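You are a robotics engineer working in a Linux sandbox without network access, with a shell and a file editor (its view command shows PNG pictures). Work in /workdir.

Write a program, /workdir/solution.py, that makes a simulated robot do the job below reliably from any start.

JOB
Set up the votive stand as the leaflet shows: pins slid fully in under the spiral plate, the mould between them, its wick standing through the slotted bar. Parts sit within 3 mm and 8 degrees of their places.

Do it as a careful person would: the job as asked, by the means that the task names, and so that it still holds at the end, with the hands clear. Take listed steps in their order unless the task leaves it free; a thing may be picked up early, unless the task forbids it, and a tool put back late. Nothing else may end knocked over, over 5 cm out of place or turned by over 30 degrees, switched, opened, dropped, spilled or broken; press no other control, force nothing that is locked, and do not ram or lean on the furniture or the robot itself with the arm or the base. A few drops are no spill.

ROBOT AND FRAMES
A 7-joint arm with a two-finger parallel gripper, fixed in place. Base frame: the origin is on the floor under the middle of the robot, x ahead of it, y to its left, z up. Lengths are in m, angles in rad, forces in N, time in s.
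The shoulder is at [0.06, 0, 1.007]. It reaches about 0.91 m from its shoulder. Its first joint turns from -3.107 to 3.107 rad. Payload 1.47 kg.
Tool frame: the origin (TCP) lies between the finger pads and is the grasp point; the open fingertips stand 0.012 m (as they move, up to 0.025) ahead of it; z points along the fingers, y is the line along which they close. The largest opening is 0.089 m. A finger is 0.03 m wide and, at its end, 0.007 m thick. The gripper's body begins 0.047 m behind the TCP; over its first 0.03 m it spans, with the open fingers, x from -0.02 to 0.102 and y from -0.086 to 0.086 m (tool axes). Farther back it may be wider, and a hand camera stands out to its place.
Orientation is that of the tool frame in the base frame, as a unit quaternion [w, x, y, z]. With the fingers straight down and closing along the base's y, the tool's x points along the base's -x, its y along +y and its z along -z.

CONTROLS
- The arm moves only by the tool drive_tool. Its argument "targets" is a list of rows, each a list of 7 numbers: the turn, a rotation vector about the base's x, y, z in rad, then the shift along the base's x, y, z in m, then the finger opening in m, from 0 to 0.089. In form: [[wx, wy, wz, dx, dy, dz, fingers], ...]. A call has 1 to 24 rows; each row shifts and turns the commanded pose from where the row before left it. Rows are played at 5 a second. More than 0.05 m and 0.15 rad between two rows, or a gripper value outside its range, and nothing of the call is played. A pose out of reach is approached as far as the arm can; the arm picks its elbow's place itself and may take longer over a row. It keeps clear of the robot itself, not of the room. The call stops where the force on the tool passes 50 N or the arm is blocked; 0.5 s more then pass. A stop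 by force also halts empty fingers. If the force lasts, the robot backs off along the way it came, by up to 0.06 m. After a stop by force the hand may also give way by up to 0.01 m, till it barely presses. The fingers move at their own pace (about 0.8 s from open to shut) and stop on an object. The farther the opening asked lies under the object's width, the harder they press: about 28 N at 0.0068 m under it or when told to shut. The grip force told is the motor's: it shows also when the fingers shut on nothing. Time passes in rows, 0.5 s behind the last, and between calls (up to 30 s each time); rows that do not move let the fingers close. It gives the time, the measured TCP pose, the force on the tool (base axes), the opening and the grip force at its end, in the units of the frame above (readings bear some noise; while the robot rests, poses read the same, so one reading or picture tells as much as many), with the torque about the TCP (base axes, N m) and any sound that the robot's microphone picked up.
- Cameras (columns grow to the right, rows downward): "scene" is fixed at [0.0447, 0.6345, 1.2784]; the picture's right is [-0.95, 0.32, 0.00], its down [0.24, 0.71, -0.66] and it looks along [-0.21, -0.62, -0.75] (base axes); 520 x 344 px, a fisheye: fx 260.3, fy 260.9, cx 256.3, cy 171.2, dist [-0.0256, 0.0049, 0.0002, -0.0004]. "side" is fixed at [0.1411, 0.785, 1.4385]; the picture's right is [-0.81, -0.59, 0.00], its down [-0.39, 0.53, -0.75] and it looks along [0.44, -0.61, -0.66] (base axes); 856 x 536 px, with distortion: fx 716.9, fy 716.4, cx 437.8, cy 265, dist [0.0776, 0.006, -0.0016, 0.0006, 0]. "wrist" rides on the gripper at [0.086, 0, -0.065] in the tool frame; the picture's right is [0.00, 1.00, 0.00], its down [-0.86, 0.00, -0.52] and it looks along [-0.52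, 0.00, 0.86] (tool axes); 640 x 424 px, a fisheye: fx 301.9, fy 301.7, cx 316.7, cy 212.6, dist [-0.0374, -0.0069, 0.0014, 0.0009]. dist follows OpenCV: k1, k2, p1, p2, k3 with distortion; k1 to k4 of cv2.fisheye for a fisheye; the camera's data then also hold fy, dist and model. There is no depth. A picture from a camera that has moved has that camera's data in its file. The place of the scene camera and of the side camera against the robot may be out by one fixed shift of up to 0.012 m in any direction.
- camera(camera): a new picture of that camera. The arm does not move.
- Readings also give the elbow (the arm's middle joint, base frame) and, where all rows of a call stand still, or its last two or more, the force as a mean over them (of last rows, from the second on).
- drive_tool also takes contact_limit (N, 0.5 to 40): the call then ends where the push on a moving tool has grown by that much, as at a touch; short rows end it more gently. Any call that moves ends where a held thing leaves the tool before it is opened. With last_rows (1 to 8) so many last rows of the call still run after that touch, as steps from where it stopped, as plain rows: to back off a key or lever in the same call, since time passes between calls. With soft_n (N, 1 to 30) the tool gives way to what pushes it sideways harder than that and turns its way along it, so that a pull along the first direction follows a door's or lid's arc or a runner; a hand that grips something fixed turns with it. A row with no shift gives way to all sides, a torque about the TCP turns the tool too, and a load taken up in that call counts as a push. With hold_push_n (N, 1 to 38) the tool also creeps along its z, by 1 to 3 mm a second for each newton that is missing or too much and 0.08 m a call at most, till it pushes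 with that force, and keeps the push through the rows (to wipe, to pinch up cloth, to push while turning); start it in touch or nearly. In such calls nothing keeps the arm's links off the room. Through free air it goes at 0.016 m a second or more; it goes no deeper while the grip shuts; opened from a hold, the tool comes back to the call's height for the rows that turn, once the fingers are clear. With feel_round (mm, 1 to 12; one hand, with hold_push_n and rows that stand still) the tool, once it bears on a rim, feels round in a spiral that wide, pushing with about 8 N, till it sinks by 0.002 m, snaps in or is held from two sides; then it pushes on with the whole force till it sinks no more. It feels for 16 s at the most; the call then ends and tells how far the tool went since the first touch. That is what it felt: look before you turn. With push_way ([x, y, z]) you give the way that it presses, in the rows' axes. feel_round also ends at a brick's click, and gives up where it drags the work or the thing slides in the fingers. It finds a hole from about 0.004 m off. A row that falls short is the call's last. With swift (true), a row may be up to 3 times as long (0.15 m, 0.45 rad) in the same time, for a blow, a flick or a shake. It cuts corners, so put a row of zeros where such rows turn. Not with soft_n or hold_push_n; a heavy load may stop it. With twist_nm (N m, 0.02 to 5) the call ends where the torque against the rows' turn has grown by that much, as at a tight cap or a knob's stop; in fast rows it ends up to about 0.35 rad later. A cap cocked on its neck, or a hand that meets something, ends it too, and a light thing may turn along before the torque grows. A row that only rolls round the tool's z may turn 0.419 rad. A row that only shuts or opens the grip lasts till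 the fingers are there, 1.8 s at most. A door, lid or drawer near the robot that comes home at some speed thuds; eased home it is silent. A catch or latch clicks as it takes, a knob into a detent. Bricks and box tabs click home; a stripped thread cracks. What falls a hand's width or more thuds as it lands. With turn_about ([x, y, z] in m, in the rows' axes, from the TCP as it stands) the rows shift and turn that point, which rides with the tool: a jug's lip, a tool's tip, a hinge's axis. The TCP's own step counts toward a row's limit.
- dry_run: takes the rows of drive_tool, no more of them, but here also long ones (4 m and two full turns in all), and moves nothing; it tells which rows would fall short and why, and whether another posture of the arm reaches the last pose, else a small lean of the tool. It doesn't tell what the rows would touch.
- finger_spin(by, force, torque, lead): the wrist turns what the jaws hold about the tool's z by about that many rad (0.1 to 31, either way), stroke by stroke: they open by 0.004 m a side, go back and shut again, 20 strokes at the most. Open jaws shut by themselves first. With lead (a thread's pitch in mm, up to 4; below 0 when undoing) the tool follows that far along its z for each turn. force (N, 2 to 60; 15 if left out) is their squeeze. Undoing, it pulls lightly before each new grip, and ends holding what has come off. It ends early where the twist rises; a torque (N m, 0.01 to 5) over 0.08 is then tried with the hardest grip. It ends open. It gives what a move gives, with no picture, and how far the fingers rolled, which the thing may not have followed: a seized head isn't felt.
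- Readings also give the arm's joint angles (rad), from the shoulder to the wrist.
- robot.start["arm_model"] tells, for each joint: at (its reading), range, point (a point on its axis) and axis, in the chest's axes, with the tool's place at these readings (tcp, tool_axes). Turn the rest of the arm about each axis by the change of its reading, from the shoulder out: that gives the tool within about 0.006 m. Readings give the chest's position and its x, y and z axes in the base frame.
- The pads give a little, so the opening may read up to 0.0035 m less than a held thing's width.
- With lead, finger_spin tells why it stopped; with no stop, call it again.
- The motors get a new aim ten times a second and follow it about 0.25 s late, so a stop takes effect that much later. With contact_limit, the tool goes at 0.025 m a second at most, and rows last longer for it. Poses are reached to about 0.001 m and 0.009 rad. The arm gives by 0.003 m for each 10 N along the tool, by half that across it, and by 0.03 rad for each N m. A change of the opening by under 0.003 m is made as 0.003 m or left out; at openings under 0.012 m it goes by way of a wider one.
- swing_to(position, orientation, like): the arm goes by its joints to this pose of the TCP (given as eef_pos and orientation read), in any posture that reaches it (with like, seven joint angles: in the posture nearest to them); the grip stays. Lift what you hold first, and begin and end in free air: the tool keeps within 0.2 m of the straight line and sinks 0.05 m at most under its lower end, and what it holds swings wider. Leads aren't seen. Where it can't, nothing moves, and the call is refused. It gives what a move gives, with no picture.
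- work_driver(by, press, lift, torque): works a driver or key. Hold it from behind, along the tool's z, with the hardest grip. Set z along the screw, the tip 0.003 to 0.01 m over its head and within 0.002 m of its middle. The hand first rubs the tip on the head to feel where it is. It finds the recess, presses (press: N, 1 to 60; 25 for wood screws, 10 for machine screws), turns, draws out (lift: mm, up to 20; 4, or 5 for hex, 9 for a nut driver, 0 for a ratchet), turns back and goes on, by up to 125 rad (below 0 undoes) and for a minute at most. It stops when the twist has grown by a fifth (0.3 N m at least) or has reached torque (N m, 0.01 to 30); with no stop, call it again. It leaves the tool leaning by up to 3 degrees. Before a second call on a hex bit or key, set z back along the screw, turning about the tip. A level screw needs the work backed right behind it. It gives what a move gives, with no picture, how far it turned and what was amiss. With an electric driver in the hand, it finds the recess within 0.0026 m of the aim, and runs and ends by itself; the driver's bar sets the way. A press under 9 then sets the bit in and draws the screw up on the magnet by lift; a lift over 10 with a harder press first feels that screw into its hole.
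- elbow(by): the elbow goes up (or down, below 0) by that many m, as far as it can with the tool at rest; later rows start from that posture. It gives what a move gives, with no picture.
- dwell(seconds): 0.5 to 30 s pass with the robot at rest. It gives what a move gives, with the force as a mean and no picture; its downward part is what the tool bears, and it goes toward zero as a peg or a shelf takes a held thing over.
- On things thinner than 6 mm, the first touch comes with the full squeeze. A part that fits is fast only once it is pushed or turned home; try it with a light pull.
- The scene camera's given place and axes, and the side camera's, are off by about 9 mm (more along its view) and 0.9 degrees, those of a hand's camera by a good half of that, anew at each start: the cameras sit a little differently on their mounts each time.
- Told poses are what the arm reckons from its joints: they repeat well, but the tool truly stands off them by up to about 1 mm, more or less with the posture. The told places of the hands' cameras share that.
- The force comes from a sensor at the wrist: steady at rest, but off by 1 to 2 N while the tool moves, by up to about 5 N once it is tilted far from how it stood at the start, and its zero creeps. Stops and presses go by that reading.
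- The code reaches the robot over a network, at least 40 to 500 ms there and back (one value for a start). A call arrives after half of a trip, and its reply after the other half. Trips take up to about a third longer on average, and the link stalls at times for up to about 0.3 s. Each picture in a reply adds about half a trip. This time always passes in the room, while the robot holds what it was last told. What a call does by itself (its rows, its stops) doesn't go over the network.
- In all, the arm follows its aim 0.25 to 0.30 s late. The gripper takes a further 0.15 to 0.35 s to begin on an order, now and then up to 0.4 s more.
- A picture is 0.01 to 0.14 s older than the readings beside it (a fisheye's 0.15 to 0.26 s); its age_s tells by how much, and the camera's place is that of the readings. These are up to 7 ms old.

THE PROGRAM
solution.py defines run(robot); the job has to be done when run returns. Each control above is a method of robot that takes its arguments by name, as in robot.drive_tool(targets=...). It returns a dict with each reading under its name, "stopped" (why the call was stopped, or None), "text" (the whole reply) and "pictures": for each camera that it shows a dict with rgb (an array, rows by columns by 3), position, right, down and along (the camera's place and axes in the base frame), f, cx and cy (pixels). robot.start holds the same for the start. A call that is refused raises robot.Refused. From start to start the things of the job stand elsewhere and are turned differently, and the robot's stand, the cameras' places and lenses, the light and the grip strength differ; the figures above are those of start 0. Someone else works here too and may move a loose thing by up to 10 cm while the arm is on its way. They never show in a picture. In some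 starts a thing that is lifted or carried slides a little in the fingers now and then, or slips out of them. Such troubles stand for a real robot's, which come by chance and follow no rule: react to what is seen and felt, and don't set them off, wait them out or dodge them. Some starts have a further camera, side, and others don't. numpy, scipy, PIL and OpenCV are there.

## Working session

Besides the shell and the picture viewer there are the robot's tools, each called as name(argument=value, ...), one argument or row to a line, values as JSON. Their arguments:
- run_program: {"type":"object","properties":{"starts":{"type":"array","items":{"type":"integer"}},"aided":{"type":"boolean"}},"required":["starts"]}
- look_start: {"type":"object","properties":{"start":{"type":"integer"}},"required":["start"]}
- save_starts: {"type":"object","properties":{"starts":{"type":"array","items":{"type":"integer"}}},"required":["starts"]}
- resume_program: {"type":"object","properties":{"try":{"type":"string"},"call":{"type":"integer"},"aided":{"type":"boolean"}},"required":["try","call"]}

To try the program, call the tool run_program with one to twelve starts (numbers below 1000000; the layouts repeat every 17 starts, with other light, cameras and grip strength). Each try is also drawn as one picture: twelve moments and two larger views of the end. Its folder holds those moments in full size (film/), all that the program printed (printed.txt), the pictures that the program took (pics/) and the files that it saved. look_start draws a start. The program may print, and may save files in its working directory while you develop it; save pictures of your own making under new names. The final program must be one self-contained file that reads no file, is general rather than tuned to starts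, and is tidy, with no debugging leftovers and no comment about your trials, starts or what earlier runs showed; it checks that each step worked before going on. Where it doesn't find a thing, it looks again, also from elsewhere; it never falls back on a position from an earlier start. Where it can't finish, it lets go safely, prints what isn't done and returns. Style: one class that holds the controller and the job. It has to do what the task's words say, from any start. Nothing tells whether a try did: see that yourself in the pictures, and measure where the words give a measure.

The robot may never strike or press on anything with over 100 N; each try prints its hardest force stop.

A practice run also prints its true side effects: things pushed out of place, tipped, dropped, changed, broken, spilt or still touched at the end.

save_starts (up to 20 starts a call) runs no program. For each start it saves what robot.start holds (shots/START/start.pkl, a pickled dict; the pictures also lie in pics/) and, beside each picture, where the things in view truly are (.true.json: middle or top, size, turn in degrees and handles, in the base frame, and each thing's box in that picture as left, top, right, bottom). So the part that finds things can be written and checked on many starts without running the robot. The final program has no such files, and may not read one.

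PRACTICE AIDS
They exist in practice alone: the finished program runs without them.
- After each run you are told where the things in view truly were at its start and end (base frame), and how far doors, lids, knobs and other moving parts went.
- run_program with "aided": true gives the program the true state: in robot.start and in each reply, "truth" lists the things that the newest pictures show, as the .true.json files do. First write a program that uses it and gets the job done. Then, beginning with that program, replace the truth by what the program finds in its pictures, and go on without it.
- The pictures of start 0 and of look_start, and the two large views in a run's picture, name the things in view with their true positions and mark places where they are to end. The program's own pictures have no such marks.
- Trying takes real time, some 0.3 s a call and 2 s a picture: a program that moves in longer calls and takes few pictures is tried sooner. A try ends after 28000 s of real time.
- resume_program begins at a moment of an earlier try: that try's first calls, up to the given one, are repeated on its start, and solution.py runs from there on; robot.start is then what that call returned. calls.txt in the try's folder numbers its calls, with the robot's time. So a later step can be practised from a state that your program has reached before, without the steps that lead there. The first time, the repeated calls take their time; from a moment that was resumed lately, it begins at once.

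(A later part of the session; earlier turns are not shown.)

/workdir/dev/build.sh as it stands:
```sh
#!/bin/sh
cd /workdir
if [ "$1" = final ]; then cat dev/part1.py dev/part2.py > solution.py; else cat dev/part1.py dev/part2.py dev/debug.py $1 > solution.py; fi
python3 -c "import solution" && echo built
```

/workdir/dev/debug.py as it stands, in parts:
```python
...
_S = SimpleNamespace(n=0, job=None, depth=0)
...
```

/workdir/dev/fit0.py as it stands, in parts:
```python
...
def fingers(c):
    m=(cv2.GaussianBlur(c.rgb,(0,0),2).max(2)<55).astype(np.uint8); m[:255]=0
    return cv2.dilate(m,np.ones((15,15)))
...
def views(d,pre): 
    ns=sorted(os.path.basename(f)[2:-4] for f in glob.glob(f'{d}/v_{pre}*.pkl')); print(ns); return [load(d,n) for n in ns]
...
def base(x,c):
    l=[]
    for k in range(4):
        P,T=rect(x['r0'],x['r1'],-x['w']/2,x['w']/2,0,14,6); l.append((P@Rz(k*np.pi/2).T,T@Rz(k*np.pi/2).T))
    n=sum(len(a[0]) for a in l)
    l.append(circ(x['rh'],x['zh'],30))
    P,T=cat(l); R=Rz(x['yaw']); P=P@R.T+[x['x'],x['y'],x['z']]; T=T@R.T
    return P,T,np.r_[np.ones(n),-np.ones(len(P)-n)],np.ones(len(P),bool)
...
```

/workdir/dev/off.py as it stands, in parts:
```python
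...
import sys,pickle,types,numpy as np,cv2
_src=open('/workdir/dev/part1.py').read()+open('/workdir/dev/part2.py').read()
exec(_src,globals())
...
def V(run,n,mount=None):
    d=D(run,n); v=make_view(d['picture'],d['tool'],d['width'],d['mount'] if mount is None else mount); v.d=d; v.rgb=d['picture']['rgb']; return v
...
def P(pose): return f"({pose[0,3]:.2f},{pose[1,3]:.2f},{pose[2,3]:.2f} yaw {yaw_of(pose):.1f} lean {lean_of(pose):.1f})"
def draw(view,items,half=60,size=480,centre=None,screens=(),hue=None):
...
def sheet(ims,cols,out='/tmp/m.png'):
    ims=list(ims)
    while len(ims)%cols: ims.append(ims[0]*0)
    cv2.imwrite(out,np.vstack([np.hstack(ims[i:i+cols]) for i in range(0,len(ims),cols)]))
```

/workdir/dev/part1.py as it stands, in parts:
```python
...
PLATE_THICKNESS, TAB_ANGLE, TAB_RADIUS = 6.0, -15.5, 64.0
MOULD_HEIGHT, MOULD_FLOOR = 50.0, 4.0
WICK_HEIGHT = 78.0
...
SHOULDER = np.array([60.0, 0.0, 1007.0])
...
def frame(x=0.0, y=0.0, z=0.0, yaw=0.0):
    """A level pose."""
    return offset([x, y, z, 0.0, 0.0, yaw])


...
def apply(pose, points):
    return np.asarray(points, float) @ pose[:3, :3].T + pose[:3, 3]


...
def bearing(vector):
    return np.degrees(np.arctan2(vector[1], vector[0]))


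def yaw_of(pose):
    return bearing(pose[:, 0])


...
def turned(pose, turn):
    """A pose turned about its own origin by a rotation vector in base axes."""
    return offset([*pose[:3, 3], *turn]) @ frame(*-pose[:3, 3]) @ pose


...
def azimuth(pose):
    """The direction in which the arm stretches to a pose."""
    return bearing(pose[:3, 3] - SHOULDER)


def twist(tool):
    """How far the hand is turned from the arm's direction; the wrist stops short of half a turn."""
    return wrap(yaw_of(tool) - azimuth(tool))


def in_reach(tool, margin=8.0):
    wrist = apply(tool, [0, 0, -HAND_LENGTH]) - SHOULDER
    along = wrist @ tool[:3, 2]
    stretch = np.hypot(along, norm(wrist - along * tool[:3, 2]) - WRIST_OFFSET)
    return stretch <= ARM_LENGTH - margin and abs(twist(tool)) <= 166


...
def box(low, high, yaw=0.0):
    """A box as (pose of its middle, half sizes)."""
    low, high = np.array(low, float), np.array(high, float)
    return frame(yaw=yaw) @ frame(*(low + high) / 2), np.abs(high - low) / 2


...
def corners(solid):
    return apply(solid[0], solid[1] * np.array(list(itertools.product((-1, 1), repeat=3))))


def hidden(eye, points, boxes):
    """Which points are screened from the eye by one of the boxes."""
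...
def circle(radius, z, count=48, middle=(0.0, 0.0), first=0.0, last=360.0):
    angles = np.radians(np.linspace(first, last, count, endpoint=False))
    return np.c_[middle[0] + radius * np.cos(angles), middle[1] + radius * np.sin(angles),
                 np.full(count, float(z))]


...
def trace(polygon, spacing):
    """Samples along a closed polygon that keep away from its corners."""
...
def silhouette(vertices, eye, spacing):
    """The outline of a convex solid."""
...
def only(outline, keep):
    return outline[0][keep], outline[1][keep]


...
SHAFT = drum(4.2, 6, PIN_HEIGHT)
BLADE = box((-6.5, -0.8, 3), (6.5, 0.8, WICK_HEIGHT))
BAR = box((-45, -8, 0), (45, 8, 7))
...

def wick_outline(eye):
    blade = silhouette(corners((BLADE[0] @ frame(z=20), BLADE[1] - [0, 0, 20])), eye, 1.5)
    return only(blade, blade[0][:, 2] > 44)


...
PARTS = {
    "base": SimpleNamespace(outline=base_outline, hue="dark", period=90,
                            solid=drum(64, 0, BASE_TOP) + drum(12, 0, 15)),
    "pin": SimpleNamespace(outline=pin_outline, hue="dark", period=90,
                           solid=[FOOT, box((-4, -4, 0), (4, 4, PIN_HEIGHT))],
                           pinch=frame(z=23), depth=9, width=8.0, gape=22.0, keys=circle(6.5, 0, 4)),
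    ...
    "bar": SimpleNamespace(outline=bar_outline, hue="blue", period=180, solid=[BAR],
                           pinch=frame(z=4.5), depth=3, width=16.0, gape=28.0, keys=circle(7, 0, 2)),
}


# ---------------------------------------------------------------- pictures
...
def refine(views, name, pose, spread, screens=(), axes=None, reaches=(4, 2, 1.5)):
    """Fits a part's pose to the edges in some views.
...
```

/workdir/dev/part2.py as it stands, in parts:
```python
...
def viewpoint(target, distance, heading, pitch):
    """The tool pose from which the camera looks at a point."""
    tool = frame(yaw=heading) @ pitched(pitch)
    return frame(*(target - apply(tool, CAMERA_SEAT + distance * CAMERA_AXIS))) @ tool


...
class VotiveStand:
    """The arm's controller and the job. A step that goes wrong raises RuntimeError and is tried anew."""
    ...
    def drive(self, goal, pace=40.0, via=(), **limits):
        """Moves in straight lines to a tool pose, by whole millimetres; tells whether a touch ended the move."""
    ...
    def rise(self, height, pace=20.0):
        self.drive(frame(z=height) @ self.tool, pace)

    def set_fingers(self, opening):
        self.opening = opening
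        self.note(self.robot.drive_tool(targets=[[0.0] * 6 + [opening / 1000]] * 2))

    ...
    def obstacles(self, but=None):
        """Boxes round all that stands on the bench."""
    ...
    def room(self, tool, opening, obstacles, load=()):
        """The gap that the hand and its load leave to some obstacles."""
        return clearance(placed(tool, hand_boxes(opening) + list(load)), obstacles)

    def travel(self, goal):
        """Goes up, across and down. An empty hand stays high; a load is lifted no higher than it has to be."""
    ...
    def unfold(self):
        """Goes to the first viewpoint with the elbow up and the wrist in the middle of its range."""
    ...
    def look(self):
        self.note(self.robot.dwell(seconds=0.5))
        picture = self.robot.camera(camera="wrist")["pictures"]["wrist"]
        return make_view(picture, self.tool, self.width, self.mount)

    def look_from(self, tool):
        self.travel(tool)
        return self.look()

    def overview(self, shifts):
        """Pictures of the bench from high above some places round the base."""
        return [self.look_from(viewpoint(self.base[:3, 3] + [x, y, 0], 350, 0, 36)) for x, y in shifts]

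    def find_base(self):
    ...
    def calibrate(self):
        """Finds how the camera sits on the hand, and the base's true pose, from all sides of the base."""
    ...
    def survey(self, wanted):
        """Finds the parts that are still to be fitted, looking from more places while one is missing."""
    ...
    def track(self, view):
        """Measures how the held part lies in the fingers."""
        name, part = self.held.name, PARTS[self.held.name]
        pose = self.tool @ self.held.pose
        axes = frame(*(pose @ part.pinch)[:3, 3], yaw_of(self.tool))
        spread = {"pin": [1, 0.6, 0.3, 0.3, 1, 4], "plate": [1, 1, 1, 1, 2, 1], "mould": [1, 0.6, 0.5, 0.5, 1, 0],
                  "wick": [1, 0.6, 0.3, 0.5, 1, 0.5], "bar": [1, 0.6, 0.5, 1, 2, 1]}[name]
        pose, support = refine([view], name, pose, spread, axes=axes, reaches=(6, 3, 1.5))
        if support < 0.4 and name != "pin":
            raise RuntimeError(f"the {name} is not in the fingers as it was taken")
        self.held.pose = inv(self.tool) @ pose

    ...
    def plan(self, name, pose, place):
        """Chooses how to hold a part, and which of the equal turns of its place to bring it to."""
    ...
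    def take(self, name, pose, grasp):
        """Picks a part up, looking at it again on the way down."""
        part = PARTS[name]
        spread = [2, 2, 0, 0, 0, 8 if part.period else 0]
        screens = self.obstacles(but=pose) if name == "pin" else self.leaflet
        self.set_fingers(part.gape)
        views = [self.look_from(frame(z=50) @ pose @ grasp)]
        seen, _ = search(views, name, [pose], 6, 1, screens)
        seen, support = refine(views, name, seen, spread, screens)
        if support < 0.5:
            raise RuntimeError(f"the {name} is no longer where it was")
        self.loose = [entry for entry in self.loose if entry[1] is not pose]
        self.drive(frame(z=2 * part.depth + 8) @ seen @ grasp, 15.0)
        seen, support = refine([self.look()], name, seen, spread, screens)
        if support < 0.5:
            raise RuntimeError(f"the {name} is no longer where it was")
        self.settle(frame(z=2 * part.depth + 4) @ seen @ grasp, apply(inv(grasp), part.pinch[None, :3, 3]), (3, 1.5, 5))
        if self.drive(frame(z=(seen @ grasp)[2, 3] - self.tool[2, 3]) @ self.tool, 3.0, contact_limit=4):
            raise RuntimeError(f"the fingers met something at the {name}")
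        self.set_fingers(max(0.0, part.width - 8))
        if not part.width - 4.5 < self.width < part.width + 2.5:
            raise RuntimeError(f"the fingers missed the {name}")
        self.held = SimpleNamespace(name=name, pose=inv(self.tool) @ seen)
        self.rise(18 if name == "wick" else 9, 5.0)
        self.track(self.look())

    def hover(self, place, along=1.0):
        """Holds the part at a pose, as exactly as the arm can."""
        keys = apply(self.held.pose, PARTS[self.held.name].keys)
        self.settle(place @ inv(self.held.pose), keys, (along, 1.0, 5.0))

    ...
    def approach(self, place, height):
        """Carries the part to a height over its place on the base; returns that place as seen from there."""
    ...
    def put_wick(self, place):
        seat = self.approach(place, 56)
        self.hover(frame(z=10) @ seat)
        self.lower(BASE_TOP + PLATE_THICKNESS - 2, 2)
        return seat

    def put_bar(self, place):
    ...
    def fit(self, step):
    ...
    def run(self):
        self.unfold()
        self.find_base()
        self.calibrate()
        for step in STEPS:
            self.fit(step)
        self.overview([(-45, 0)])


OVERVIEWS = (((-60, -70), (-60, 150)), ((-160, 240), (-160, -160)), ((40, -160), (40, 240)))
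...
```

View /tmp/m.png

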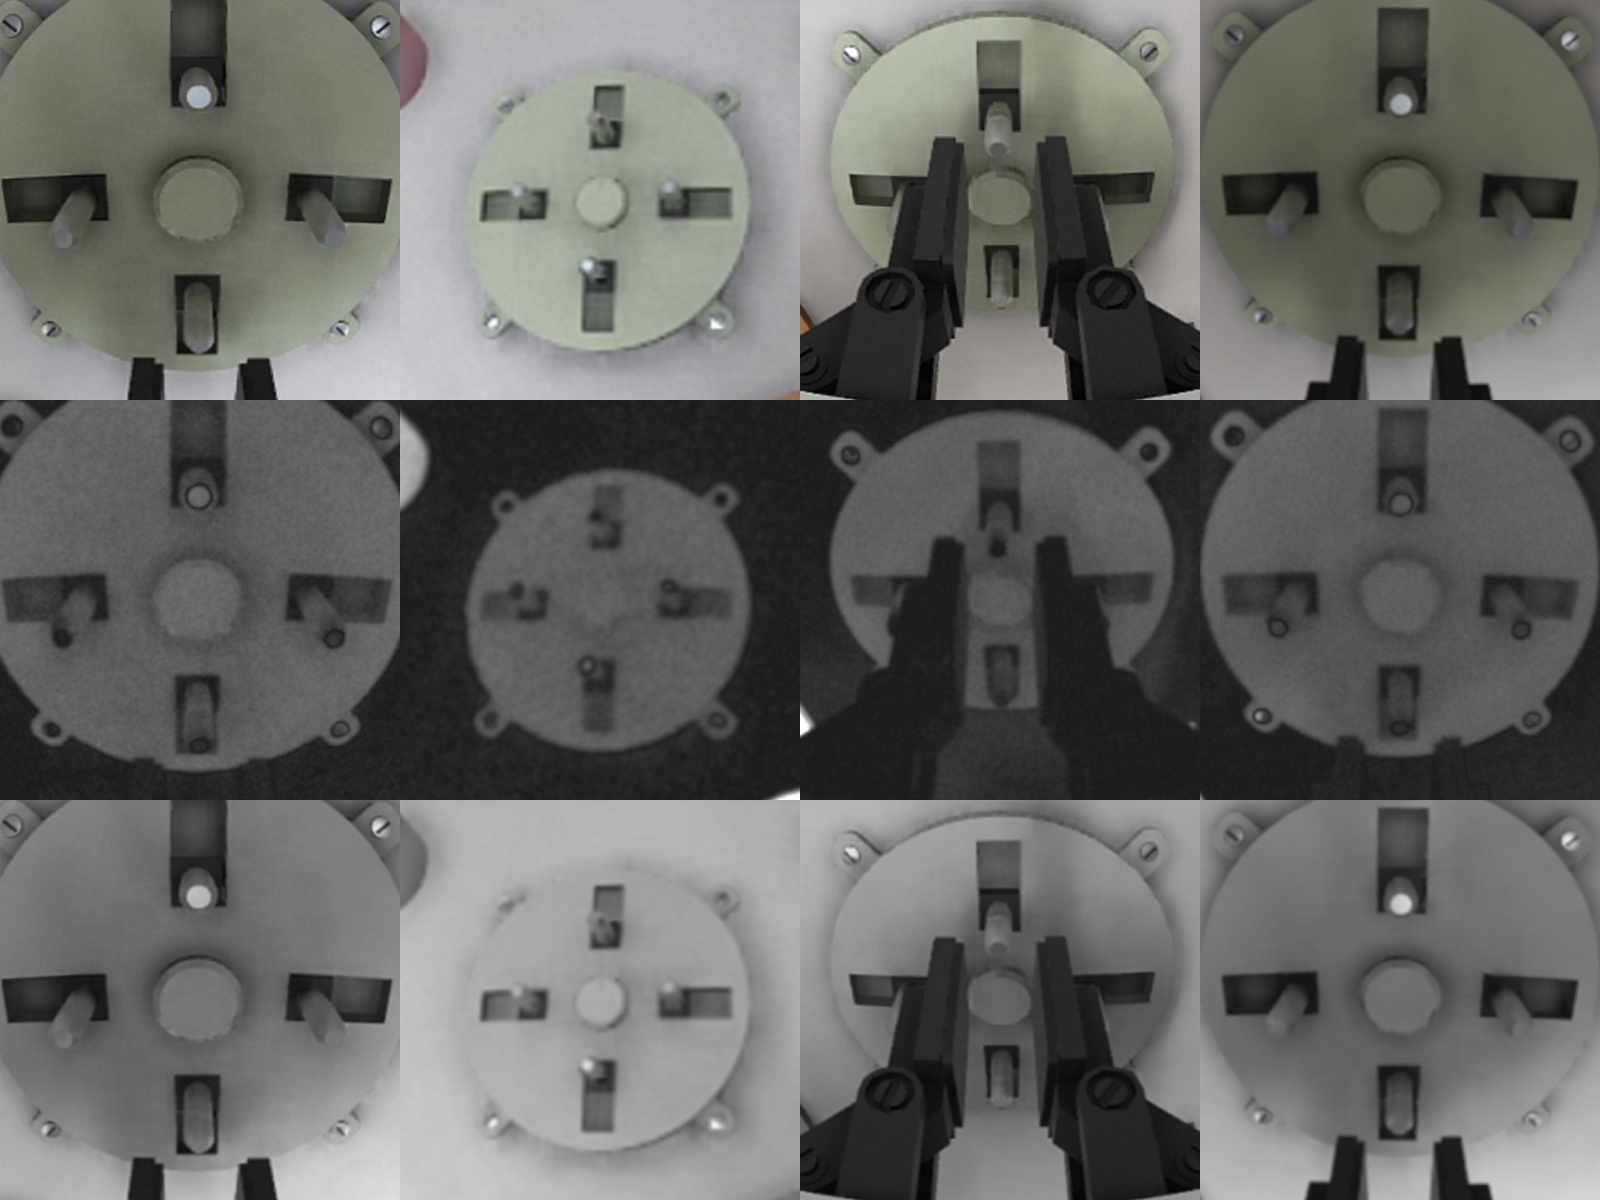

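```bash
cd /workdir; python3 - <<'E'
import re
p=open('dev/part1.py').read()
p=p.replace('''def wick_outline(eye):
    blade = silhouette(corners((BLADE[0] @ frame(z=20), BLADE[1] - [0, 0, 20])), eye, 1.5)
    return only(blade, blade[0][:, 2] > 44)
''','''def squeezed_mould_outline(eye):
    """The soft mould as the hand's camera sees it between the fingers."""
    rings = np.vstack([circle(26.8, 0.5), circle(26.8, MOULD_HEIGHT - 0.5)]) * [1, 0.93, 1]
    return silhouette(apply(frame(yaw=bearing(eye)), rings), eye, 3.0)


def wick_outline(eye):
    blade = silhouette(corners((BLADE[0] @ frame(z=20), BLADE[1] - [0, 0, 20])), eye, 1.5)
    return only(blade, blade[0][:, 2] > 44)


def wick_foot_outline(eye):
    foot = trace(circle(9, 1, 32)[::-1], 2.0)
    return only(foot, ~hidden(eye, foot[0], [(BLADE[0], BLADE[1] + 1)]))
''')
p=p.replace("BLADE = box((-6.5, -0.8, 3), (6.5, 0.8, WICK_HEIGHT))","BLADE = box((-6.15, -0.7, 3), (6.15, 0.7, WICK_HEIGHT))")
p=p.replace('''                           pinch=frame(z=4.5), depth=3, width=16.0, gape=28.0, keys=circle(7, 0, 2)),
''','''                           pinch=frame(z=4.5), depth=3, width=16.0, gape=28.0, keys=circle(7, 0, 2)),
    "held mould": SimpleNamespace(outline=squeezed_mould_outline, hue="pink"),
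    "held wick": SimpleNamespace(outline=wick_foot_outline, hue="orange"),
''')
open('dev/part1.py','w').write(p)
p=open('dev/part2.py').read()
p=p.replace('''        pose, support = refine([view], name, pose, spread, axes=axes, reaches=(6, 3, 1.5))
        if support < 0.4 and name != "pin":''','''        look = "held " + name if "held " + name in PARTS else name
        pose, support = refine([view], look, pose, spread, axes=axes, reaches=(6, 3, 1.5))
        if support < 0.4 and name not in ("pin", "wick"):''')
p=p.replace('''        views = [self.look_from(frame(z=50) @ pose @ grasp)]
''','''        views = [self.look_from(viewpoint(pose[:3, 3] + [0, 0, 40], 200, 0, 10))] if name == "wick" else []
        views += [self.look_from(frame(z=50) @ pose @ grasp)]
''')
p=p.replace('''        seen, support = refine([self.look()], name, seen, spread, screens)
''','''        seen, support = refine(views[:-1] + [self.look()], name, seen, spread, screens)
''')
p=p.replace("if not part.width - 4.5 < self.width","if not part.width - 7 < self.width")
p=p.replace('''        seat = self.approach(place, 56)
        self.hover(frame(z=10) @ seat)
''','''        seat = self.approach(place, 56)
        self.hover(frame(z=10) @ seat)
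        self.track(self.look())
        self.hover(frame(z=8) @ seat)
''')
p=p.replace('''            self.fit(step)
        self.overview([(-45, 0)])''','''            self.fit(step)
        for turn in (-70, 0, 70):
            self.look_from(viewpoint(self.base[:3, 3] + [0, 0, 50], 200, azimuth(self.base) + turn, 10))
        self.overview([(-45, 0)])''')
open('dev/part2.py','w').write(p)
E
cat > /tmp/a.py <<'E'
import sys; sys.path.insert(0,'/workdir/dev')
from off import *
for n in (44,45):
    v=V((9,1),n); pose=frame(450.8,200.7,719.23,-76.7)
    for zs in (0,1): 
        r=refine([v],'plate',pose,[2,2,zs,0,0,8]); print(P(r[0]),r[1])
v=V((9,4),60); v2=V((9,4),58)
for z in (722.2,723.2,724.2):
  for vs in ([v],[v2],[v,v2]):
    r=refine(vs,'held wick',frame(721.19,75.6,z,-86.3),[2,2,0,0,0,0]); print(P(r[0]),r[1])
r=refine([v,v2],'wick',frame(721.19,75.6,723.2,-86.3),[2,2,0,0,0,8]); print(P(r[0]),r[1])
sheet([draw(v,[('held wick',r[0]),('wick',r[0])],50,500),draw(v2,[('held wick',r[0]),('wick',r[0])],40,500),draw(V((9,1),45),[('plate',frame(450.8,200.7,719.23,-76.7))],130,500)],3)
E
python3 /tmp/a.py; dev/build.sh
```

```text
(450.68,200.83,719.23 yaw -76.4 lean 0.0) 0.9283018867924528
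(450.65,200.90,719.45 yaw -76.4 lean 0.0) 0.9169811320754717
(450.70,200.42,719.23 yaw -76.5 lean 0.0) 0.7170542635658915
(450.58,200.55,719.83 yaw -76.3 lean 0.0) 0.8527131782945736
(721.46,73.98,722.20 yaw -86.3 lean 0.0) 0.9666666666666667
(725.22,74.71,722.20 yaw -86.3 lean 0.0) 1.0
(721.43,74.14,722.20 yaw -86.3 lean 0.0) 0.5192307692307693
(721.45,74.26,723.20 yaw -86.3 lean 0.0) 1.0
(724.69,74.85,723.20 yaw -86.3 lean 0.0) 1.0
(721.47,74.44,723.20 yaw -86.3 lean 0.0) 0.5384615384615384
(721.45,74.54,724.20 yaw -86.3 lean 0.0) 1.0
(724.24,74.98,724.20 yaw -86.3 lean 0.0) 1.0
(721.49,74.70,724.20 yaw -86.3 lean 0.0) 0.6538461538461539
(721.64,75.45,723.20 yaw -84.3 lean 0.0) 0.7884615384615384
built
```

View /tmp/m.png

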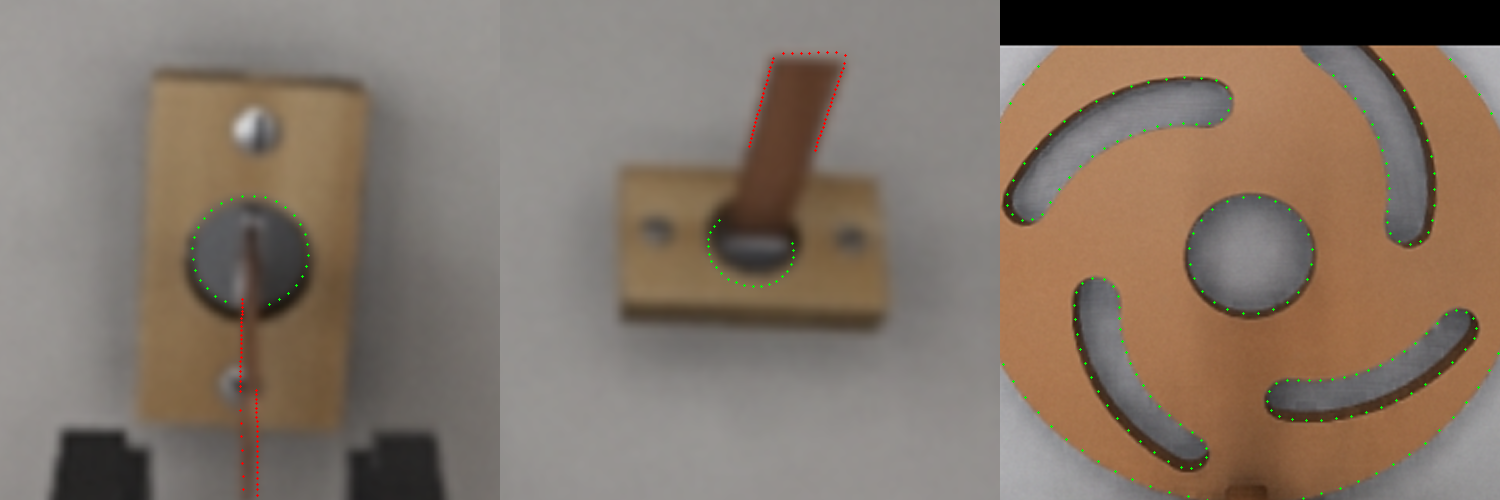

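run_program(
  starts=[4,3,14,0,2],
  aided=true,
)

```text
start 4: the program ran to its end; ended at 416 s after 298 calls; force stops 0; side effects: none; picture: runs/010_start4/film.png
truly, at the start (base frame, m): sliding pin middle [0.503, 0.308, 0.736], turned -91.0 degrees; sliding pin middle [0.588, 0.32, 0.736], turned -121.0 degrees; sliding pin middle [0.657, 0.304, 0.736], turned -50.0 degrees; sliding pin middle [0.644, 0.343, 0.736], turned 13.0 degrees; spiral plate middle [0.464, 0.058, 0.733], turned -137.0 degrees; votive mould middle [0.753, 0.308, 0.745], turned 120.0 degrees; short wooden wick middle [0.722, 0.075, 0.763], turned -90.0 degrees; slotted bar middle [0.722, -0.035, 0.735], turned -90.0 degrees
truly, at the end (base frame, m): sliding pin middle [0.637, 0.232, 0.739], turned -90.0 degrees; sliding pin middle [0.669, 0.2, 0.739], turned -91.0 degrees; sliding pin middle [0.637, 0.168, 0.739], turned -89.0 degrees; sliding pin middle [0.605, 0.2, 0.739], turned 1.0 degrees; spiral plate middle [0.637, 0.192, 0.743], turned -92.0 degrees; votive mould middle [0.636, 0.199, 0.761], turned 121.0 degrees; short wooden wick middle [0.637, 0.2, 0.781], turned -90.0 degrees; slotted bar middle [0.722, -0.035, 0.735], turned -90.0 degrees; weight pin middle [0.582, 0.63, 0.754], turned 90.0 degrees; small funnel middle [0.637, 0.63, 0.745], turned 90.0 degrees; register cone middle [0.552, 0.695, 0.73], turned 90.0 degrees
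71.70 yaw 0.1 lean 9.9) w 15.7 F [0.1, 0.1, -0.2]
[ 364.4] look 61 (721.80,71.40,857.00 yaw 96.1 lean 14.8) w 15.7 F [0.1, -0.2, -0.1]
[ 364.4]    refine wick [60, 61] (721.02,75.69,722.74 yaw -84.0 lean 0.0) -> (721.37,75.50,722.74 yaw -90.9 lean 0.0) support 0.79
[ 366.7] look 62 (721.70,70.60,832.50 yaw 89.0 lean 15.1) w 15.7 F [0.5, 0.2, 0.0]
[ 366.7]    refine wick [60, 62] (721.37,75.50,722.74 yaw -90.9 lean 0.0) -> (721.36,75.50,722.74 yaw -90.0 lean 0.0) support 0.76
[ 368.6] settle miss [-0.3   0.1  -0.26] turn [ 0.52 -0.56 -0.06] 
[ 370.9] drive {'contact_limit': 4} -> (720.90,70.80,806.60 yaw 90.2 lean 15.5) miss [ 0.  -0.6 -0.3]  F [0.2, 0.0, 0.1] w 15.7  
[ 372.6] set_fingers 0.0 -> 1.2 force 23.4 F [0.2, 0.0, 0.2] 
[ 375.1] look 63 (720.50,71.10,824.30 yaw 90.2 lean 15.5) w 1.2 F [0.4, 0.0, -0.1]
[ 375.1]    refine held wick [63] (721.06,75.80,740.44 yaw -90.0 lean 0.0) -> (720.86,75.31,740.46 yaw -90.0 lean 0.2) support 0.89
[ 380.6] look 64 (635.60,196.20,878.50 yaw 90.2 lean 15.5) w 1.2 F [0.1, -0.1, -0.4]
[ 380.6]    refine held wick [64] (636.08,200.53,794.67 yaw -90.0 lean 0.2) -> (635.62,200.73,794.66 yaw -90.0 lean 0.2) support 1.00
[ 380.6]    refine base [64] (636.32,200.52,718.74 yaw -89.9 lean 0.0) -> (636.32,200.52,718.74 yaw -89.9 lean 0.0) support 0.00
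[ 391.2] settle miss [-0.33  0.15  0.31] turn [-0.16 -0.01  0.13] 
[ 392.3] look 65 (635.60,196.30,832.70 yaw 90.4 lean 15.4) w 1.2 F [0.1, 0.0, 0.0]
[ 392.3]    refine held wick [65] (635.87,200.59,748.85 yaw -89.9 lean 0.1) -> (636.33,200.16,748.86 yaw -89.9 lean 0.4) support 0.81
[ 399.4] settle miss [ 0.13 -0.05  0.17] turn [ 0.22 -0.4  -0.3 ] 
[ 401.6] drive {'contact_limit': 2} -> (635.70,195.60,824.80 yaw 90.1 lean 15.8) miss [ 0.3 -0.2  8.3] stopped in row 8: the force on the tool changed by F [0.1, 0.1, 0.2] w 1.2  
[ 401.6] lower touched True height 22.26 
[ 402.7] look 66 (635.80,195.80,825.00 yaw 90.2 lean 15.8) w 1.2 F [0.0, 0.0, 0.0]
[ 404.5] set_fingers 11.6 -> 11.9 force 0.0 F [0.1, 0.2, 0.1] 
[ 407.0] look 67 (635.80,195.00,855.10 yaw 90.2 lean 15.8) w 11.9 F [0.3, 0.0, -0.3]
[ 412.6] look 68 (514.50,131.00,965.00 yaw -0.3 lean 36.0) w 11.9 F [0.5, -0.1, -0.4]
[ 415.7] look 69 (514.50,351.30,964.40 yaw -0.1 lean 36.2) w 11.9 F [0.6, 0.0, -0.3]
[ 415.7] survey bar(721.54,-34.79,730.74 yaw 90.4 lean 0.0) leaflet (937.42,172.52,826.64 yaw 0.0 lean 30.0) 
[ 415.7] !! plan raised there is no room to take the bar
ENDED there is no room to take the bar
cpu 26.987945876

start 3: the program ran to its end; ended at 521 s after 290 calls; force stops 0; side effects: none; picture: runs/010_start3/film.png
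truly, at the start (base frame, m): sliding pin middle [0.619, 0.373, 0.736], turned -33.0 degrees; sliding pin middle [0.628, 0.451, 0.736], turned 68.0 degrees; sliding pin middle [0.558, 0.393, 0.736], turned -125.0 degrees; sliding pin middle [0.435, 0.325, 0.736], turned 162.0 degrees; spiral plate middle [0.419, 0.153, 0.733], turned 149.0 degrees; votive mould middle [0.72, 0.425, 0.745], turned 102.0 degrees; short wooden wick middle [0.672, 0.125, 0.763], turned -90.0 degrees; slotted bar middle [0.672, 0.015, 0.735], turned -90.0 degrees
truly, at the end (base frame, m): sliding pin middle [0.587, 0.218, 0.739], turned -2.0 degrees; sliding pin middle [0.587, 0.282, 0.739], turned 89.0 degrees; sliding pin middle [0.619, 0.25, 0.739], turned -90.0 degrees; sliding pin middle [0.555, 0.25, 0.739], turned 180.0 degrees; spiral plate middle [0.587, 0.241, 0.743], turned -92.0 degrees; votive mould middle [0.587, 0.251, 0.761], turned 101.0 degrees; short wooden wick middle [0.586, 0.25, 0.781], turned -90.0 degrees; slotted bar middle [0.672, 0.015, 0.735], turned -90.0 degrees; weight pin middle [0.532, 0.68, 0.754], turned 90.0 degrees; small funnel middle [0.587, 0.68, 0.745], turned 90.0 degrees; register cone middle [0.502, 0.745, 0.73], turned 90.0 degrees
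 F [0.6, -0.5, -0.1]
[ 460.9] look 61 (672.60,120.80,857.10 yaw 91.6 lean 15.1) w 15.6 F [0.3, -0.4, 0.1]
[ 460.9]    refine wick [60, 61] (671.90,124.65,722.92 yaw -88.4 lean 0.0) -> (671.95,124.59,722.92 yaw -88.9 lean 0.0) support 0.83
[ 464.4] look 62 (671.20,120.50,833.00 yaw 91.4 lean 15.0) w 15.6 F [0.2, -0.1, -0.2]
[ 464.4]    refine wick [60, 62] (671.95,124.59,722.92 yaw -88.9 lean 0.0) -> (671.99,124.59,722.92 yaw -89.7 lean 0.0) support 0.78
[ 466.3] settle miss [ 0.17 -0.27 -0.29] turn [-0.13  0.88 -0.2 ] 
[ 468.9] drive {'contact_limit': 4} -> (672.30,121.10,806.80 yaw 90.0 lean 14.8) miss [-0.1  0.8 -0.3]  F [0.6, -0.4, -0.3] w 15.6  
[ 471.0] set_fingers 0.0 -> 1.1 force 23.3 F [0.7, -0.3, 0.1] 
[ 474.4] look 63 (672.10,120.60,825.00 yaw 90.0 lean 14.8) w 1.1 F [0.5, -0.3, -0.8]
[ 474.4]    refine held wick [63] (671.69,124.19,740.62 yaw -89.7 lean 0.0) -> (670.81,123.99,740.65 yaw -89.7 lean 0.4) support 0.96
[ 481.2] look 64 (587.60,246.60,879.30 yaw 89.9 lean 14.8) w 1.1 F [0.4, -0.1, -0.4]
[ 481.2]    refine held wick [64] (586.54,250.01,794.95 yaw -89.8 lean 0.2) -> (586.50,249.85,794.97 yaw -89.8 lean 0.3) support 1.00
[ 481.2]    refine base [64] (586.68,249.70,718.92 yaw -90.0 lean 0.0) -> (586.68,249.70,718.92 yaw -90.0 lean 0.0) support 0.00
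[ 489.9] settle miss [-0.25 -0.05 -0.19] turn [ 0.61  0.77 -0.14] 
[ 491.4] look 65 (588.30,245.50,833.10 yaw 89.4 lean 15.6) w 1.1 F [0.2, 0.3, 0.0]
[ 491.4]    refine held wick [65] (586.43,249.95,748.83 yaw -90.1 lean 1.0) -> (586.77,250.24,748.85 yaw -90.1 lean 1.0) support 1.00
[ 499.6] settle miss [ 0.28  0.23 -0.14] turn [-0.07  0.29 -0.01] 
[ 502.2] drive {'contact_limit': 2} -> (587.90,246.50,825.30 yaw 89.6 lean 14.8) miss [-0.1  0.1  8.1] stopped in row 8: the force on the tool changed by F [0.3, -0.4, 0.5] w 1.1  
[ 502.2] lower touched True height 22.06 
[ 503.7] look 66 (588.00,246.50,825.30 yaw 89.6 lean 14.8) w 1.1 F [0.2, -0.4, 0.0]
[ 505.9] set_fingers 11.6 -> 12.2 force 0.1 F [0.2, -0.3, -0.1] 
[ 509.2] look 67 (587.20,246.90,855.00 yaw 89.6 lean 14.3) w 12.2 F [0.4, -0.2, -0.4]
[ 515.7] look 68 (465.70,179.40,965.50 yaw 0.0 lean 36.4) w 12.2 F [0.1, -0.2, -0.5]
[ 520.0] look 69 (464.10,399.90,965.30 yaw -0.1 lean 35.6) w 12.2 F [0.6, -0.4, -0.2]
[ 520.0] survey bar(671.82,13.96,730.92 yaw 90.2 lean 0.0) leaflet (846.40,143.91,826.83 yaw -3.0 lean 30.0) (cpu 0.5)
[ 520.0] !! plan raised there is no room to take the bar
ENDED there is no room to take the bar
cpu 26.383893043

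start 14: the program ran to its end; ended at 104 s after 67 calls; force stops 0; side effects: none; picture: runs/010_start14/film.png
truly, at the start (base frame, m): sliding pin middle [0.465, 0.269, 0.736], turned -68.0 degrees; sliding pin middle [0.406, 0.209, 0.736], turned -178.0 degrees; sliding pin middle [0.437, 0.225, 0.736], turned -176.0 degrees; sliding pin middle [0.461, 0.308, 0.736], turned -60.0 degrees; spiral plate middle [0.436, -0.034, 0.733], turned 108.0 degrees; votive mould middle [0.659, 0.286, 0.745], turned 82.0 degrees; short wooden wick middle [0.672, 0.025, 0.763], turned -90.0 degrees; slotted bar middle [0.672, -0.085, 0.735], turned -90.0 degrees; weight pin middle [0.532, 0.58, 0.754], turned 90.0 degrees
truly, at the end (base frame, m): sliding pin middle [0.465, 0.269, 0.736], turned -68.0 degrees; sliding pin middle [0.406, 0.209, 0.736], turned -178.0 degrees; sliding pin middle [0.567, 0.131, 0.746], turned 108.0 degrees; sliding pin middle [0.461, 0.308, 0.736], turned -60.0 degrees; spiral plate middle [0.436, -0.034, 0.733], turned 108.0 degrees; votive mould middle [0.659, 0.286, 0.745], turned 82.0 degrees; short wooden wick middle [0.672, 0.025, 0.763], turned -90.0 degrees; slotted bar middle [0.672, -0.085, 0.735], turned -90.0 degrees; votive stand leaflet middle [0.821, 0.229, 0.848], turned -87.0 degrees
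16 -5.48] [-0.36  0.37 -0.32] base (586.89,150.20,719.21 yaw -90.0 lean 0.0) (cpu 1.2)
[  46.5] look 10 (465.20,80.20,965.40 yaw -0.2 lean 36.0) w 22.1 F [0.2, -0.2, 1.8]
[  50.3] look 11 (465.20,299.30,965.50 yaw 0.1 lean 36.0) w 22.1 F [-0.1, 0.0, 1.6]
[  50.3] survey bar(672.28,-86.02,731.21 yaw 90.5 lean 0.0) wick(671.83,25.13,723.21 yaw -87.8 lean 0.0) mould(658.72,285.59,719.21 yaw 47.7 lean 0.0) plate(438.45,-41.50,719.21 yaw 108.6 lean 0.0) pin(404.96,208.81,719.21 yaw 91.0 lean 0.0) pin(464.36,268.63,719.21 yaw 110.4 lean 0.0) pin(436.80,225.31,719.21 yaw 96.3 lean 0.0) pin(460.28,308.74,719.21 yaw 117.8 lean 0.0) leaflet (836.28,224.02,827.11 yaw 3.0 lean 30.0) (cpu 3.1)
[  50.3] plan pin pick (443.75,226.09,757.98 yaw -173.7 lean 0.0) place (586.90,111.70,760.98 yaw 90.0 lean 0.0) 
[  55.4] set_fingers 22.0 -> 22.1 force 0.1 F [0.1, -0.1, 0.9] 
[  63.9] look 12 (443.50,226.10,808.80 yaw -173.6 lean 0.3) w 22.1 F [-0.2, -0.1, 0.7]
[  63.9]    refine pin [12] (437.80,225.31,719.21 yaw 96.3 lean 0.0) -> (437.76,225.18,719.21 yaw 93.9 lean 0.0) support 1.00
[  66.1] look 13 (444.00,226.10,783.40 yaw -176.1 lean 0.3) w 22.1 F [-0.1, -0.7, 0.7]
[  66.1]    refine pin [13] (437.76,225.18,719.21 yaw 93.9 lean 0.0) -> (438.15,225.08,719.21 yaw 93.7 lean 0.0) support 0.99
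[  67.1] settle miss [-0.14 -0.01  0.52] turn [ 0.34  0.01 -0.31] 
[  69.3] drive {'contact_limit': 4} -> (445.20,224.90,757.80 yaw -176.6 lean 0.3) miss [ 0.2 -0.5 -0.2]  F [-0.1, -0.7, 1.1] w 22.1  
[  70.9] set_fingers 0.0 -> 8.0 force 27.6 F [0.1, -0.8, 0.9] 
[  73.0] look 14 (445.20,224.70,766.70 yaw -176.6 lean 0.3) w 8.0 F [0.3, 0.0, 0.5]
[  73.0]    refine pin [14] (438.15,224.98,728.11 yaw 93.7 lean 0.0) -> (437.81,224.44,728.05 yaw 94.2 lean 0.1) support 1.00
[  78.2] !! drive raised the arm stopped in row 23: the held thing left the tool; the commanded pose is now the measured one
ENDED the arm stopped in row 23: the held thing left the tool; the commanded pose is now the measured one
[  79.2] look 15 (584.10,109.50,777.00 yaw 91.0 lean 0.5) w 0.0 F [0.2, -0.5, 0.7]
[  81.1] set_fingers 40 -> 40.0 force 0.1 F [0.2, -0.2, 0.6] 
[  91.0] look 16 (568.70,91.30,857.80 yaw -122.5 lean 0.3) w 40.0 F [-0.5, -0.3, 0.4]
[  95.4] look 17 (609.20,100.30,858.10 yaw -32.6 lean 0.3) w 40.0 F [0.2, -0.6, 0.7]
[  99.9] look 18 (600.00,142.10,857.70 yaw 57.6 lean 0.3) w 40.0 F [0.2, -0.7, 0.2]
[ 104.0] look 19 (559.50,133.40,858.40 yaw 147.4 lean 0.1) w 40.0 F [0.4, -0.1, 0.5]
cpu 5.539736739

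start 0: the program ran to its end; ended at 455 s after 277 calls; force stops 0; side effects: none; picture: runs/010_start0/film.png
truly, at the start (base frame, m): sliding pin middle [0.518, 0.394, 0.736], turned -93.0 degrees; sliding pin middle [0.538, 0.477, 0.736], turned -67.0 degrees; sliding pin middle [0.456, 0.396, 0.736], turned -72.0 degrees; sliding pin middle [0.653, 0.503, 0.736], turned -82.0 degrees; spiral plate middle [0.454, 0.151, 0.733], turned -120.0 degrees; votive mould middle [0.666, 0.411, 0.745], turned 107.0 degrees; short wooden wick middle [0.672, 0.175, 0.763], turned -90.0 degrees; slotted bar middle [0.672, 0.065, 0.735], turned -90.0 degrees
truly, at the end (base frame, m): sliding pin middle [0.587, 0.268, 0.739], turned -90.0 degrees; sliding pin middle [0.554, 0.3, 0.739], turned -90.0 degrees; sliding pin middle [0.618, 0.3, 0.739], turned -90.0 degrees; sliding pin middle [0.587, 0.332, 0.739], turned -91.0 degrees; spiral plate middle [0.586, 0.292, 0.743], turned -93.0 degrees; votive mould middle [0.586, 0.3, 0.761], turned 106.0 degrees; short wooden wick middle [0.586, 0.301, 0.781], turned -90.0 degrees; slotted bar middle [0.672, 0.065, 0.735], turned -90.0 degrees; weight pin middle [0.532, 0.73, 0.754], turned 90.0 degrees; small funnel middle [0.587, 0.73, 0.745], turned 90.0 degrees; votive stand leaflet middle [0.817, 0.288, 0.848], turned -88.0 degrees; register cone middle [0.502, 0.795, 0.73], turned 90.0 degrees
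0.1 lean 10.0) w 15.6 F [0.2, 0.1, 0.1]
[ 410.4] look 61 (671.40,171.80,857.20 yaw 94.6 lean 15.0) w 15.6 F [-0.2, 0.3, 0.5]
[ 410.4]    refine wick [60, 61] (671.84,175.78,722.69 yaw -85.4 lean 0.0) -> (671.60,175.75,722.69 yaw -88.2 lean 0.0) support 0.70
[ 413.4] look 62 (671.20,170.70,832.80 yaw 92.0 lean 15.1) w 15.6 F [0.1, 0.3, 0.0]
[ 413.4]    refine wick [60, 62] (671.60,175.75,722.69 yaw -88.2 lean 0.0) -> (672.04,175.75,722.69 yaw -88.9 lean 0.0) support 0.78
[ 414.8] settle miss [0.25 0.32 0.56] turn [ 0.03  0.11 -0.08] 
[ 417.3] drive {'contact_limit': 4} -> (672.30,172.90,806.10 yaw 91.0 lean 15.1) miss [-0.1  0.9 -0.7]  F [0.2, 0.6, 0.1] w 15.6  
[ 419.1] set_fingers 0.0 -> 1.4 force 23.6 F [-0.1, 0.6, 0.2] 
[ 422.0] look 63 (672.30,172.50,824.20 yaw 90.6 lean 15.1) w 1.4 F [-0.1, 0.6, 0.2]
[ 422.0]    refine held wick [63] (671.71,175.55,740.69 yaw -88.9 lean 0.2) -> (672.31,173.76,740.76 yaw -88.9 lean 1.0) support 0.97
[ 428.5] look 64 (585.40,297.20,878.30 yaw 89.9 lean 15.9) w 1.4 F [0.2, 0.4, -0.2]
[ 428.5]    refine held wick [64] (585.17,299.52,794.88 yaw -89.6 lean 0.2) -> (584.87,299.96,794.89 yaw -89.6 lean 0.2) support 1.00
[ 428.5]    refine base [64] (585.51,300.30,718.69 yaw -89.9 lean 0.0) -> (585.51,300.30,718.69 yaw -89.9 lean 0.0) support 0.00
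[ 432.9] settle miss [0.07 0.2  0.6 ] turn [-0.39  0.55  0.21] 
[ 434.2] look 65 (586.60,298.30,832.60 yaw 89.6 lean 15.5) w 1.4 F [-0.5, 0.4, 0.1]
[ 434.2]    refine held wick [65] (585.58,300.60,749.18 yaw -89.7 lean 0.7) -> (585.62,300.20,749.21 yaw -89.7 lean 0.8) support 0.76
[ 435.7] settle miss [ 0.11 -0.19 -0.88] turn [-0.59  0.54  0.21] 
[ 438.0] drive {'contact_limit': 2} -> (586.70,298.20,824.00 yaw 89.6 lean 15.5) miss [0.1 0.  7.9] stopped in row 7: the force on the tool changed by F [-0.1, 0.2, 0.3] w 1.4  
[ 438.0] lower touched True height 21.92 
[ 439.3] look 66 (586.70,298.20,824.00 yaw 89.6 lean 15.5) w 1.4 F [-0.1, 0.1, 0.1]
[ 441.2] set_fingers 11.6 -> 11.9 force 0.1 F [-0.1, 0.1, 0.2] 
[ 444.1] look 67 (586.00,298.40,853.80 yaw 89.6 lean 15.5) w 11.9 F [0.2, 0.3, 0.1]
[ 450.3] look 68 (464.20,230.30,964.90 yaw -0.4 lean 36.0) w 11.9 F [0.3, 0.2, -0.4]
[ 454.2] look 69 (463.70,450.60,964.70 yaw -0.0 lean 35.9) w 11.9 F [0.3, 0.4, -0.1]
[ 454.2] survey bar(671.98,64.08,730.69 yaw 90.3 lean 0.0) leaflet (831.71,282.25,826.59 yaw 3.0 lean 30.0) (cpu 0.6)
[ 454.2] !! plan raised there is no room to take the bar
ENDED there is no room to take the bar
cpu 25.169811266

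start 2: the program ran to its end; ended at 510 s after 310 calls; force stops 0; side effects: none; picture: runs/010_start2/film.png
truly, at the start (base frame, m): sliding pin middle [0.627, 0.399, 0.736], turned -56.0 degrees; sliding pin middle [0.509, 0.401, 0.736], turned -107.0 degrees; sliding pin middle [0.475, 0.328, 0.736], turned -112.0 degrees; sliding pin middle [0.641, 0.434, 0.736], turned -82.0 degrees; spiral plate middle [0.445, 0.071, 0.733], turned 70.0 degrees; votive mould middle [0.705, 0.436, 0.745], turned 106.0 degrees; short wooden wick middle [0.672, 0.125, 0.763], turned -90.0 degrees; slotted bar middle [0.672, 0.008, 0.735], turned -88.0 degrees
truly, at the end (base frame, m): sliding pin middle [0.619, 0.25, 0.739], turned 0.0 degrees; sliding pin middle [0.555, 0.25, 0.739], turned -87.0 degrees; sliding pin middle [0.587, 0.218, 0.739], turned -89.0 degrees; sliding pin middle [0.587, 0.282, 0.739], turned -91.0 degrees; spiral plate middle [0.587, 0.242, 0.743], turned -92.0 degrees; votive mould middle [0.586, 0.249, 0.761], turned 99.0 degrees; short wooden wick middle [0.586, 0.25, 0.781], turned -89.0 degrees; slotted bar middle [0.672, 0.008, 0.735], turned -88.0 degrees; weight pin middle [0.532, 0.68, 0.754], turned 90.0 degrees; small funnel middle [0.587, 0.68, 0.745], turned 90.0 degrees; register cone middle [0.502, 0.745, 0.73], turned 90.0 degrees
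 F [-0.6, -0.1, 0.2]
[ 454.9] look 61 (672.80,120.90,856.60 yaw 93.8 lean 14.9) w 16.5 F [-0.6, -0.1, 0.2]
[ 454.9]    refine wick [60, 61] (671.92,125.42,722.72 yaw -86.4 lean 0.0) -> (672.10,125.57,722.72 yaw -89.8 lean 0.0) support 0.76
[ 458.0] look 62 (671.30,121.90,832.90 yaw 90.1 lean 14.9) w 16.5 F [-0.6, -0.1, 0.3]
[ 458.0]    refine wick [60, 62] (672.10,125.57,722.72 yaw -89.8 lean 0.0) -> (672.07,125.58,722.72 yaw -90.6 lean 0.0) support 0.84
[ 461.8] settle miss [-0.2   0.3   0.31] turn [-0.29 -0.78 -0.3 ] 
[ 464.5] drive {'contact_limit': 4} -> (671.40,121.30,806.50 yaw 89.3 lean 14.7) miss [-0.2 -0.6 -0.4]  F [-0.4, 0.0, 0.4] w 16.5  
[ 466.3] set_fingers 0.0 -> 1.3 force 23.7 F [-0.8, 0.1, 0.5] 
[ 469.3] look 63 (671.90,121.80,825.30 yaw 89.4 lean 14.3) w 1.3 F [-0.4, -0.2, 0.0]
[ 469.3]    refine held wick [63] (672.47,125.38,740.52 yaw -90.6 lean 0.0) -> (673.65,125.41,740.55 yaw -90.6 lean 0.5) support 0.90
[ 475.5] look 64 (585.40,246.90,879.20 yaw 89.7 lean 14.5) w 1.3 F [-0.5, -0.2, 0.2]
[ 475.5]    refine held wick [64] (586.47,250.76,794.45 yaw -90.2 lean 0.1) -> (586.35,251.03,794.44 yaw -90.2 lean 0.2) support 0.97
[ 475.5]    refine base [64] (586.82,250.70,718.72 yaw -90.0 lean 0.0) -> (586.82,250.70,718.72 yaw -90.0 lean 0.0) support 0.00
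[ 487.6] settle miss [-0.01 -0.08  0.07] turn [ 0.97  0.59 -0.21] 
[ 488.9] look 65 (586.90,244.80,833.40 yaw 89.5 lean 15.2) w 1.3 F [-0.4, -0.1, 0.1]
[ 488.9]    refine held wick [65] (587.01,250.02,748.69 yaw -90.3 lean 1.1) -> (587.03,249.96,748.68 yaw -90.3 lean 1.1) support 0.72
[ 490.5] settle miss [ 0.2  -0.02  0.06] turn [-0.48  0.22 -0.1 ] 
[ 492.5] drive {'contact_limit': 2} -> (586.00,248.20,828.00 yaw 89.7 lean 13.7) miss [-0.4  0.5 10.5] stopped in row 6: the force on the tool changed by F [-0.6, -0.2, 0.4] w 1.3  
[ 492.5] lower touched True height 24.46 
[ 493.8] look 66 (586.10,248.10,828.00 yaw 89.7 lean 13.7) w 1.3 F [-0.7, -0.2, 0.3]
[ 496.0] set_fingers 11.6 -> 11.9 force 0.0 F [-0.5, -0.1, 0.4] 
[ 499.0] look 67 (585.70,247.60,857.70 yaw 89.7 lean 13.7) w 11.9 F [-0.4, -0.2, 0.0]
[ 505.1] look 68 (464.80,180.80,964.80 yaw 0.4 lean 36.0) w 11.9 F [-0.5, 0.1, 0.1]
[ 509.0] look 69 (464.30,400.90,964.90 yaw -0.0 lean 35.7) w 11.9 F [-0.4, 0.0, 0.1]
[ 509.0] survey bar(672.19,7.81,730.72 yaw 92.0 lean 0.0) leaflet (883.92,222.70,826.62 yaw 0.0 lean 30.0) (cpu 0.5)
[ 509.0] !! plan raised there is no room to take the bar
ENDED there is no room to take the bar
cpu 24.079169903
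```

```bash
cd /workdir; python3 - <<'E'
p=open('dev/part1.py').read()
p=p.replace("MOULD_HEIGHT, MOULD_FLOOR = 50.0, 4.0","MOULD_HEIGHT, MOULD_FLOOR = 50.0, 6.0")
p=p.replace("pinch=frame(z=4.5), depth=3,","pinch=frame(z=4.75), depth=2.25,")
open('dev/part1.py','w').write(p)
p=open('dev/part2.py').read()
p=p.replace('''    def overview(self, shifts):''','''    def look_round(self, spot, turns=(-140, -70, 0, 70, 140)):
        """Close pictures of a place from several sides, as far as there is room for the hand."""
        views = []
        for turn in sorted(turns, reverse=twist(self.tool) > 0):
            tools = [viewpoint(spot, distance, bearing(spot - SHOULDER) + turn, pitch)
                     for distance, pitch in ((200, 0), (240, 0), (200, 20), (240, 20), (280, 31))]
            tools = [tool for tool in tools if in_reach(tool) and self.room(tool, self.opening, self.obstacles()) > 25]
            views += [self.look_from(tool) for tool in tools[:1]]
        return views

    def overview(self, shifts):''')
open('dev/part2.py','w').write(p)
E
cat > dev/collect.py <<'E'

def _drop(job, name, spot, height, tilt, rng):
    pose = job.survey(name) if not job.loose else [p for n, p in job.loose if n == name][0]
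    grasp, spin = job.plan(name, pose, job.base @ frame(z=60))
    job.take(name, pose, grasp)
    goal = frame(*spot) @ frame(z=height) @ spin_to(job, spin)
    tool = goal @ inv(job.held.pose)
    job.travel(frame(z=15) @ tool)
    a = rng.uniform(0, 6.28)
    job.drive(turned(goal, [tilt * np.cos(a), tilt * np.sin(a), 0]) @ inv(job.held.pose), 10)
    job.set_fingers(min(89, PARTS[name].width + 40)); job.held = None
    job.rise(60)
    n0 = _S.n
    job.look_round(np.array(spot) + [0, 0, 10])
    print('DROP', name, n0 + 1, _S.n, np.round(spot, 1).tolist())
def spin_to(job, spin): return frame(yaw=yaw_of(job.base)) @ spin
def run(robot):
    _S.job = job = VotiveStand(robot)
    rng = np.random.default_rng(int(abs(robot.start['pictures']['wrist']['f']) * 1000))
    job.unfold(); job.find_base(); job.calibrate(); job.survey('pin')
    b = job.base[:3, 3]
    def on_base(r, a): return b + [r * np.cos(np.radians(a)), r * np.sin(np.radians(a)), 0]
    todo = [('pin', on_base(42, 0), 22, 30), ('pin', on_base(40, 180), 20, 35), ('pin', on_base(rng.uniform(30, 60), 80), 22, 30), ('pin', on_base(100, 150), 14, 35),
            ('wick', on_base(110, -100), 25, 15), ('bar', on_base(62, -60), 30, 10), ('mould', on_base(75, 60), 45, 30)]
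    for name, spot, height, tilt in todo:
        try: _drop(job, name, spot, height, tilt, rng)
        except RuntimeError as e:
            print('FAILED', name, e); job.held = None; job.set_fingers(60); job.rise(70)
    print([l for l in []])
E
dev/build.sh dev/collect.py
```

```text
built
```

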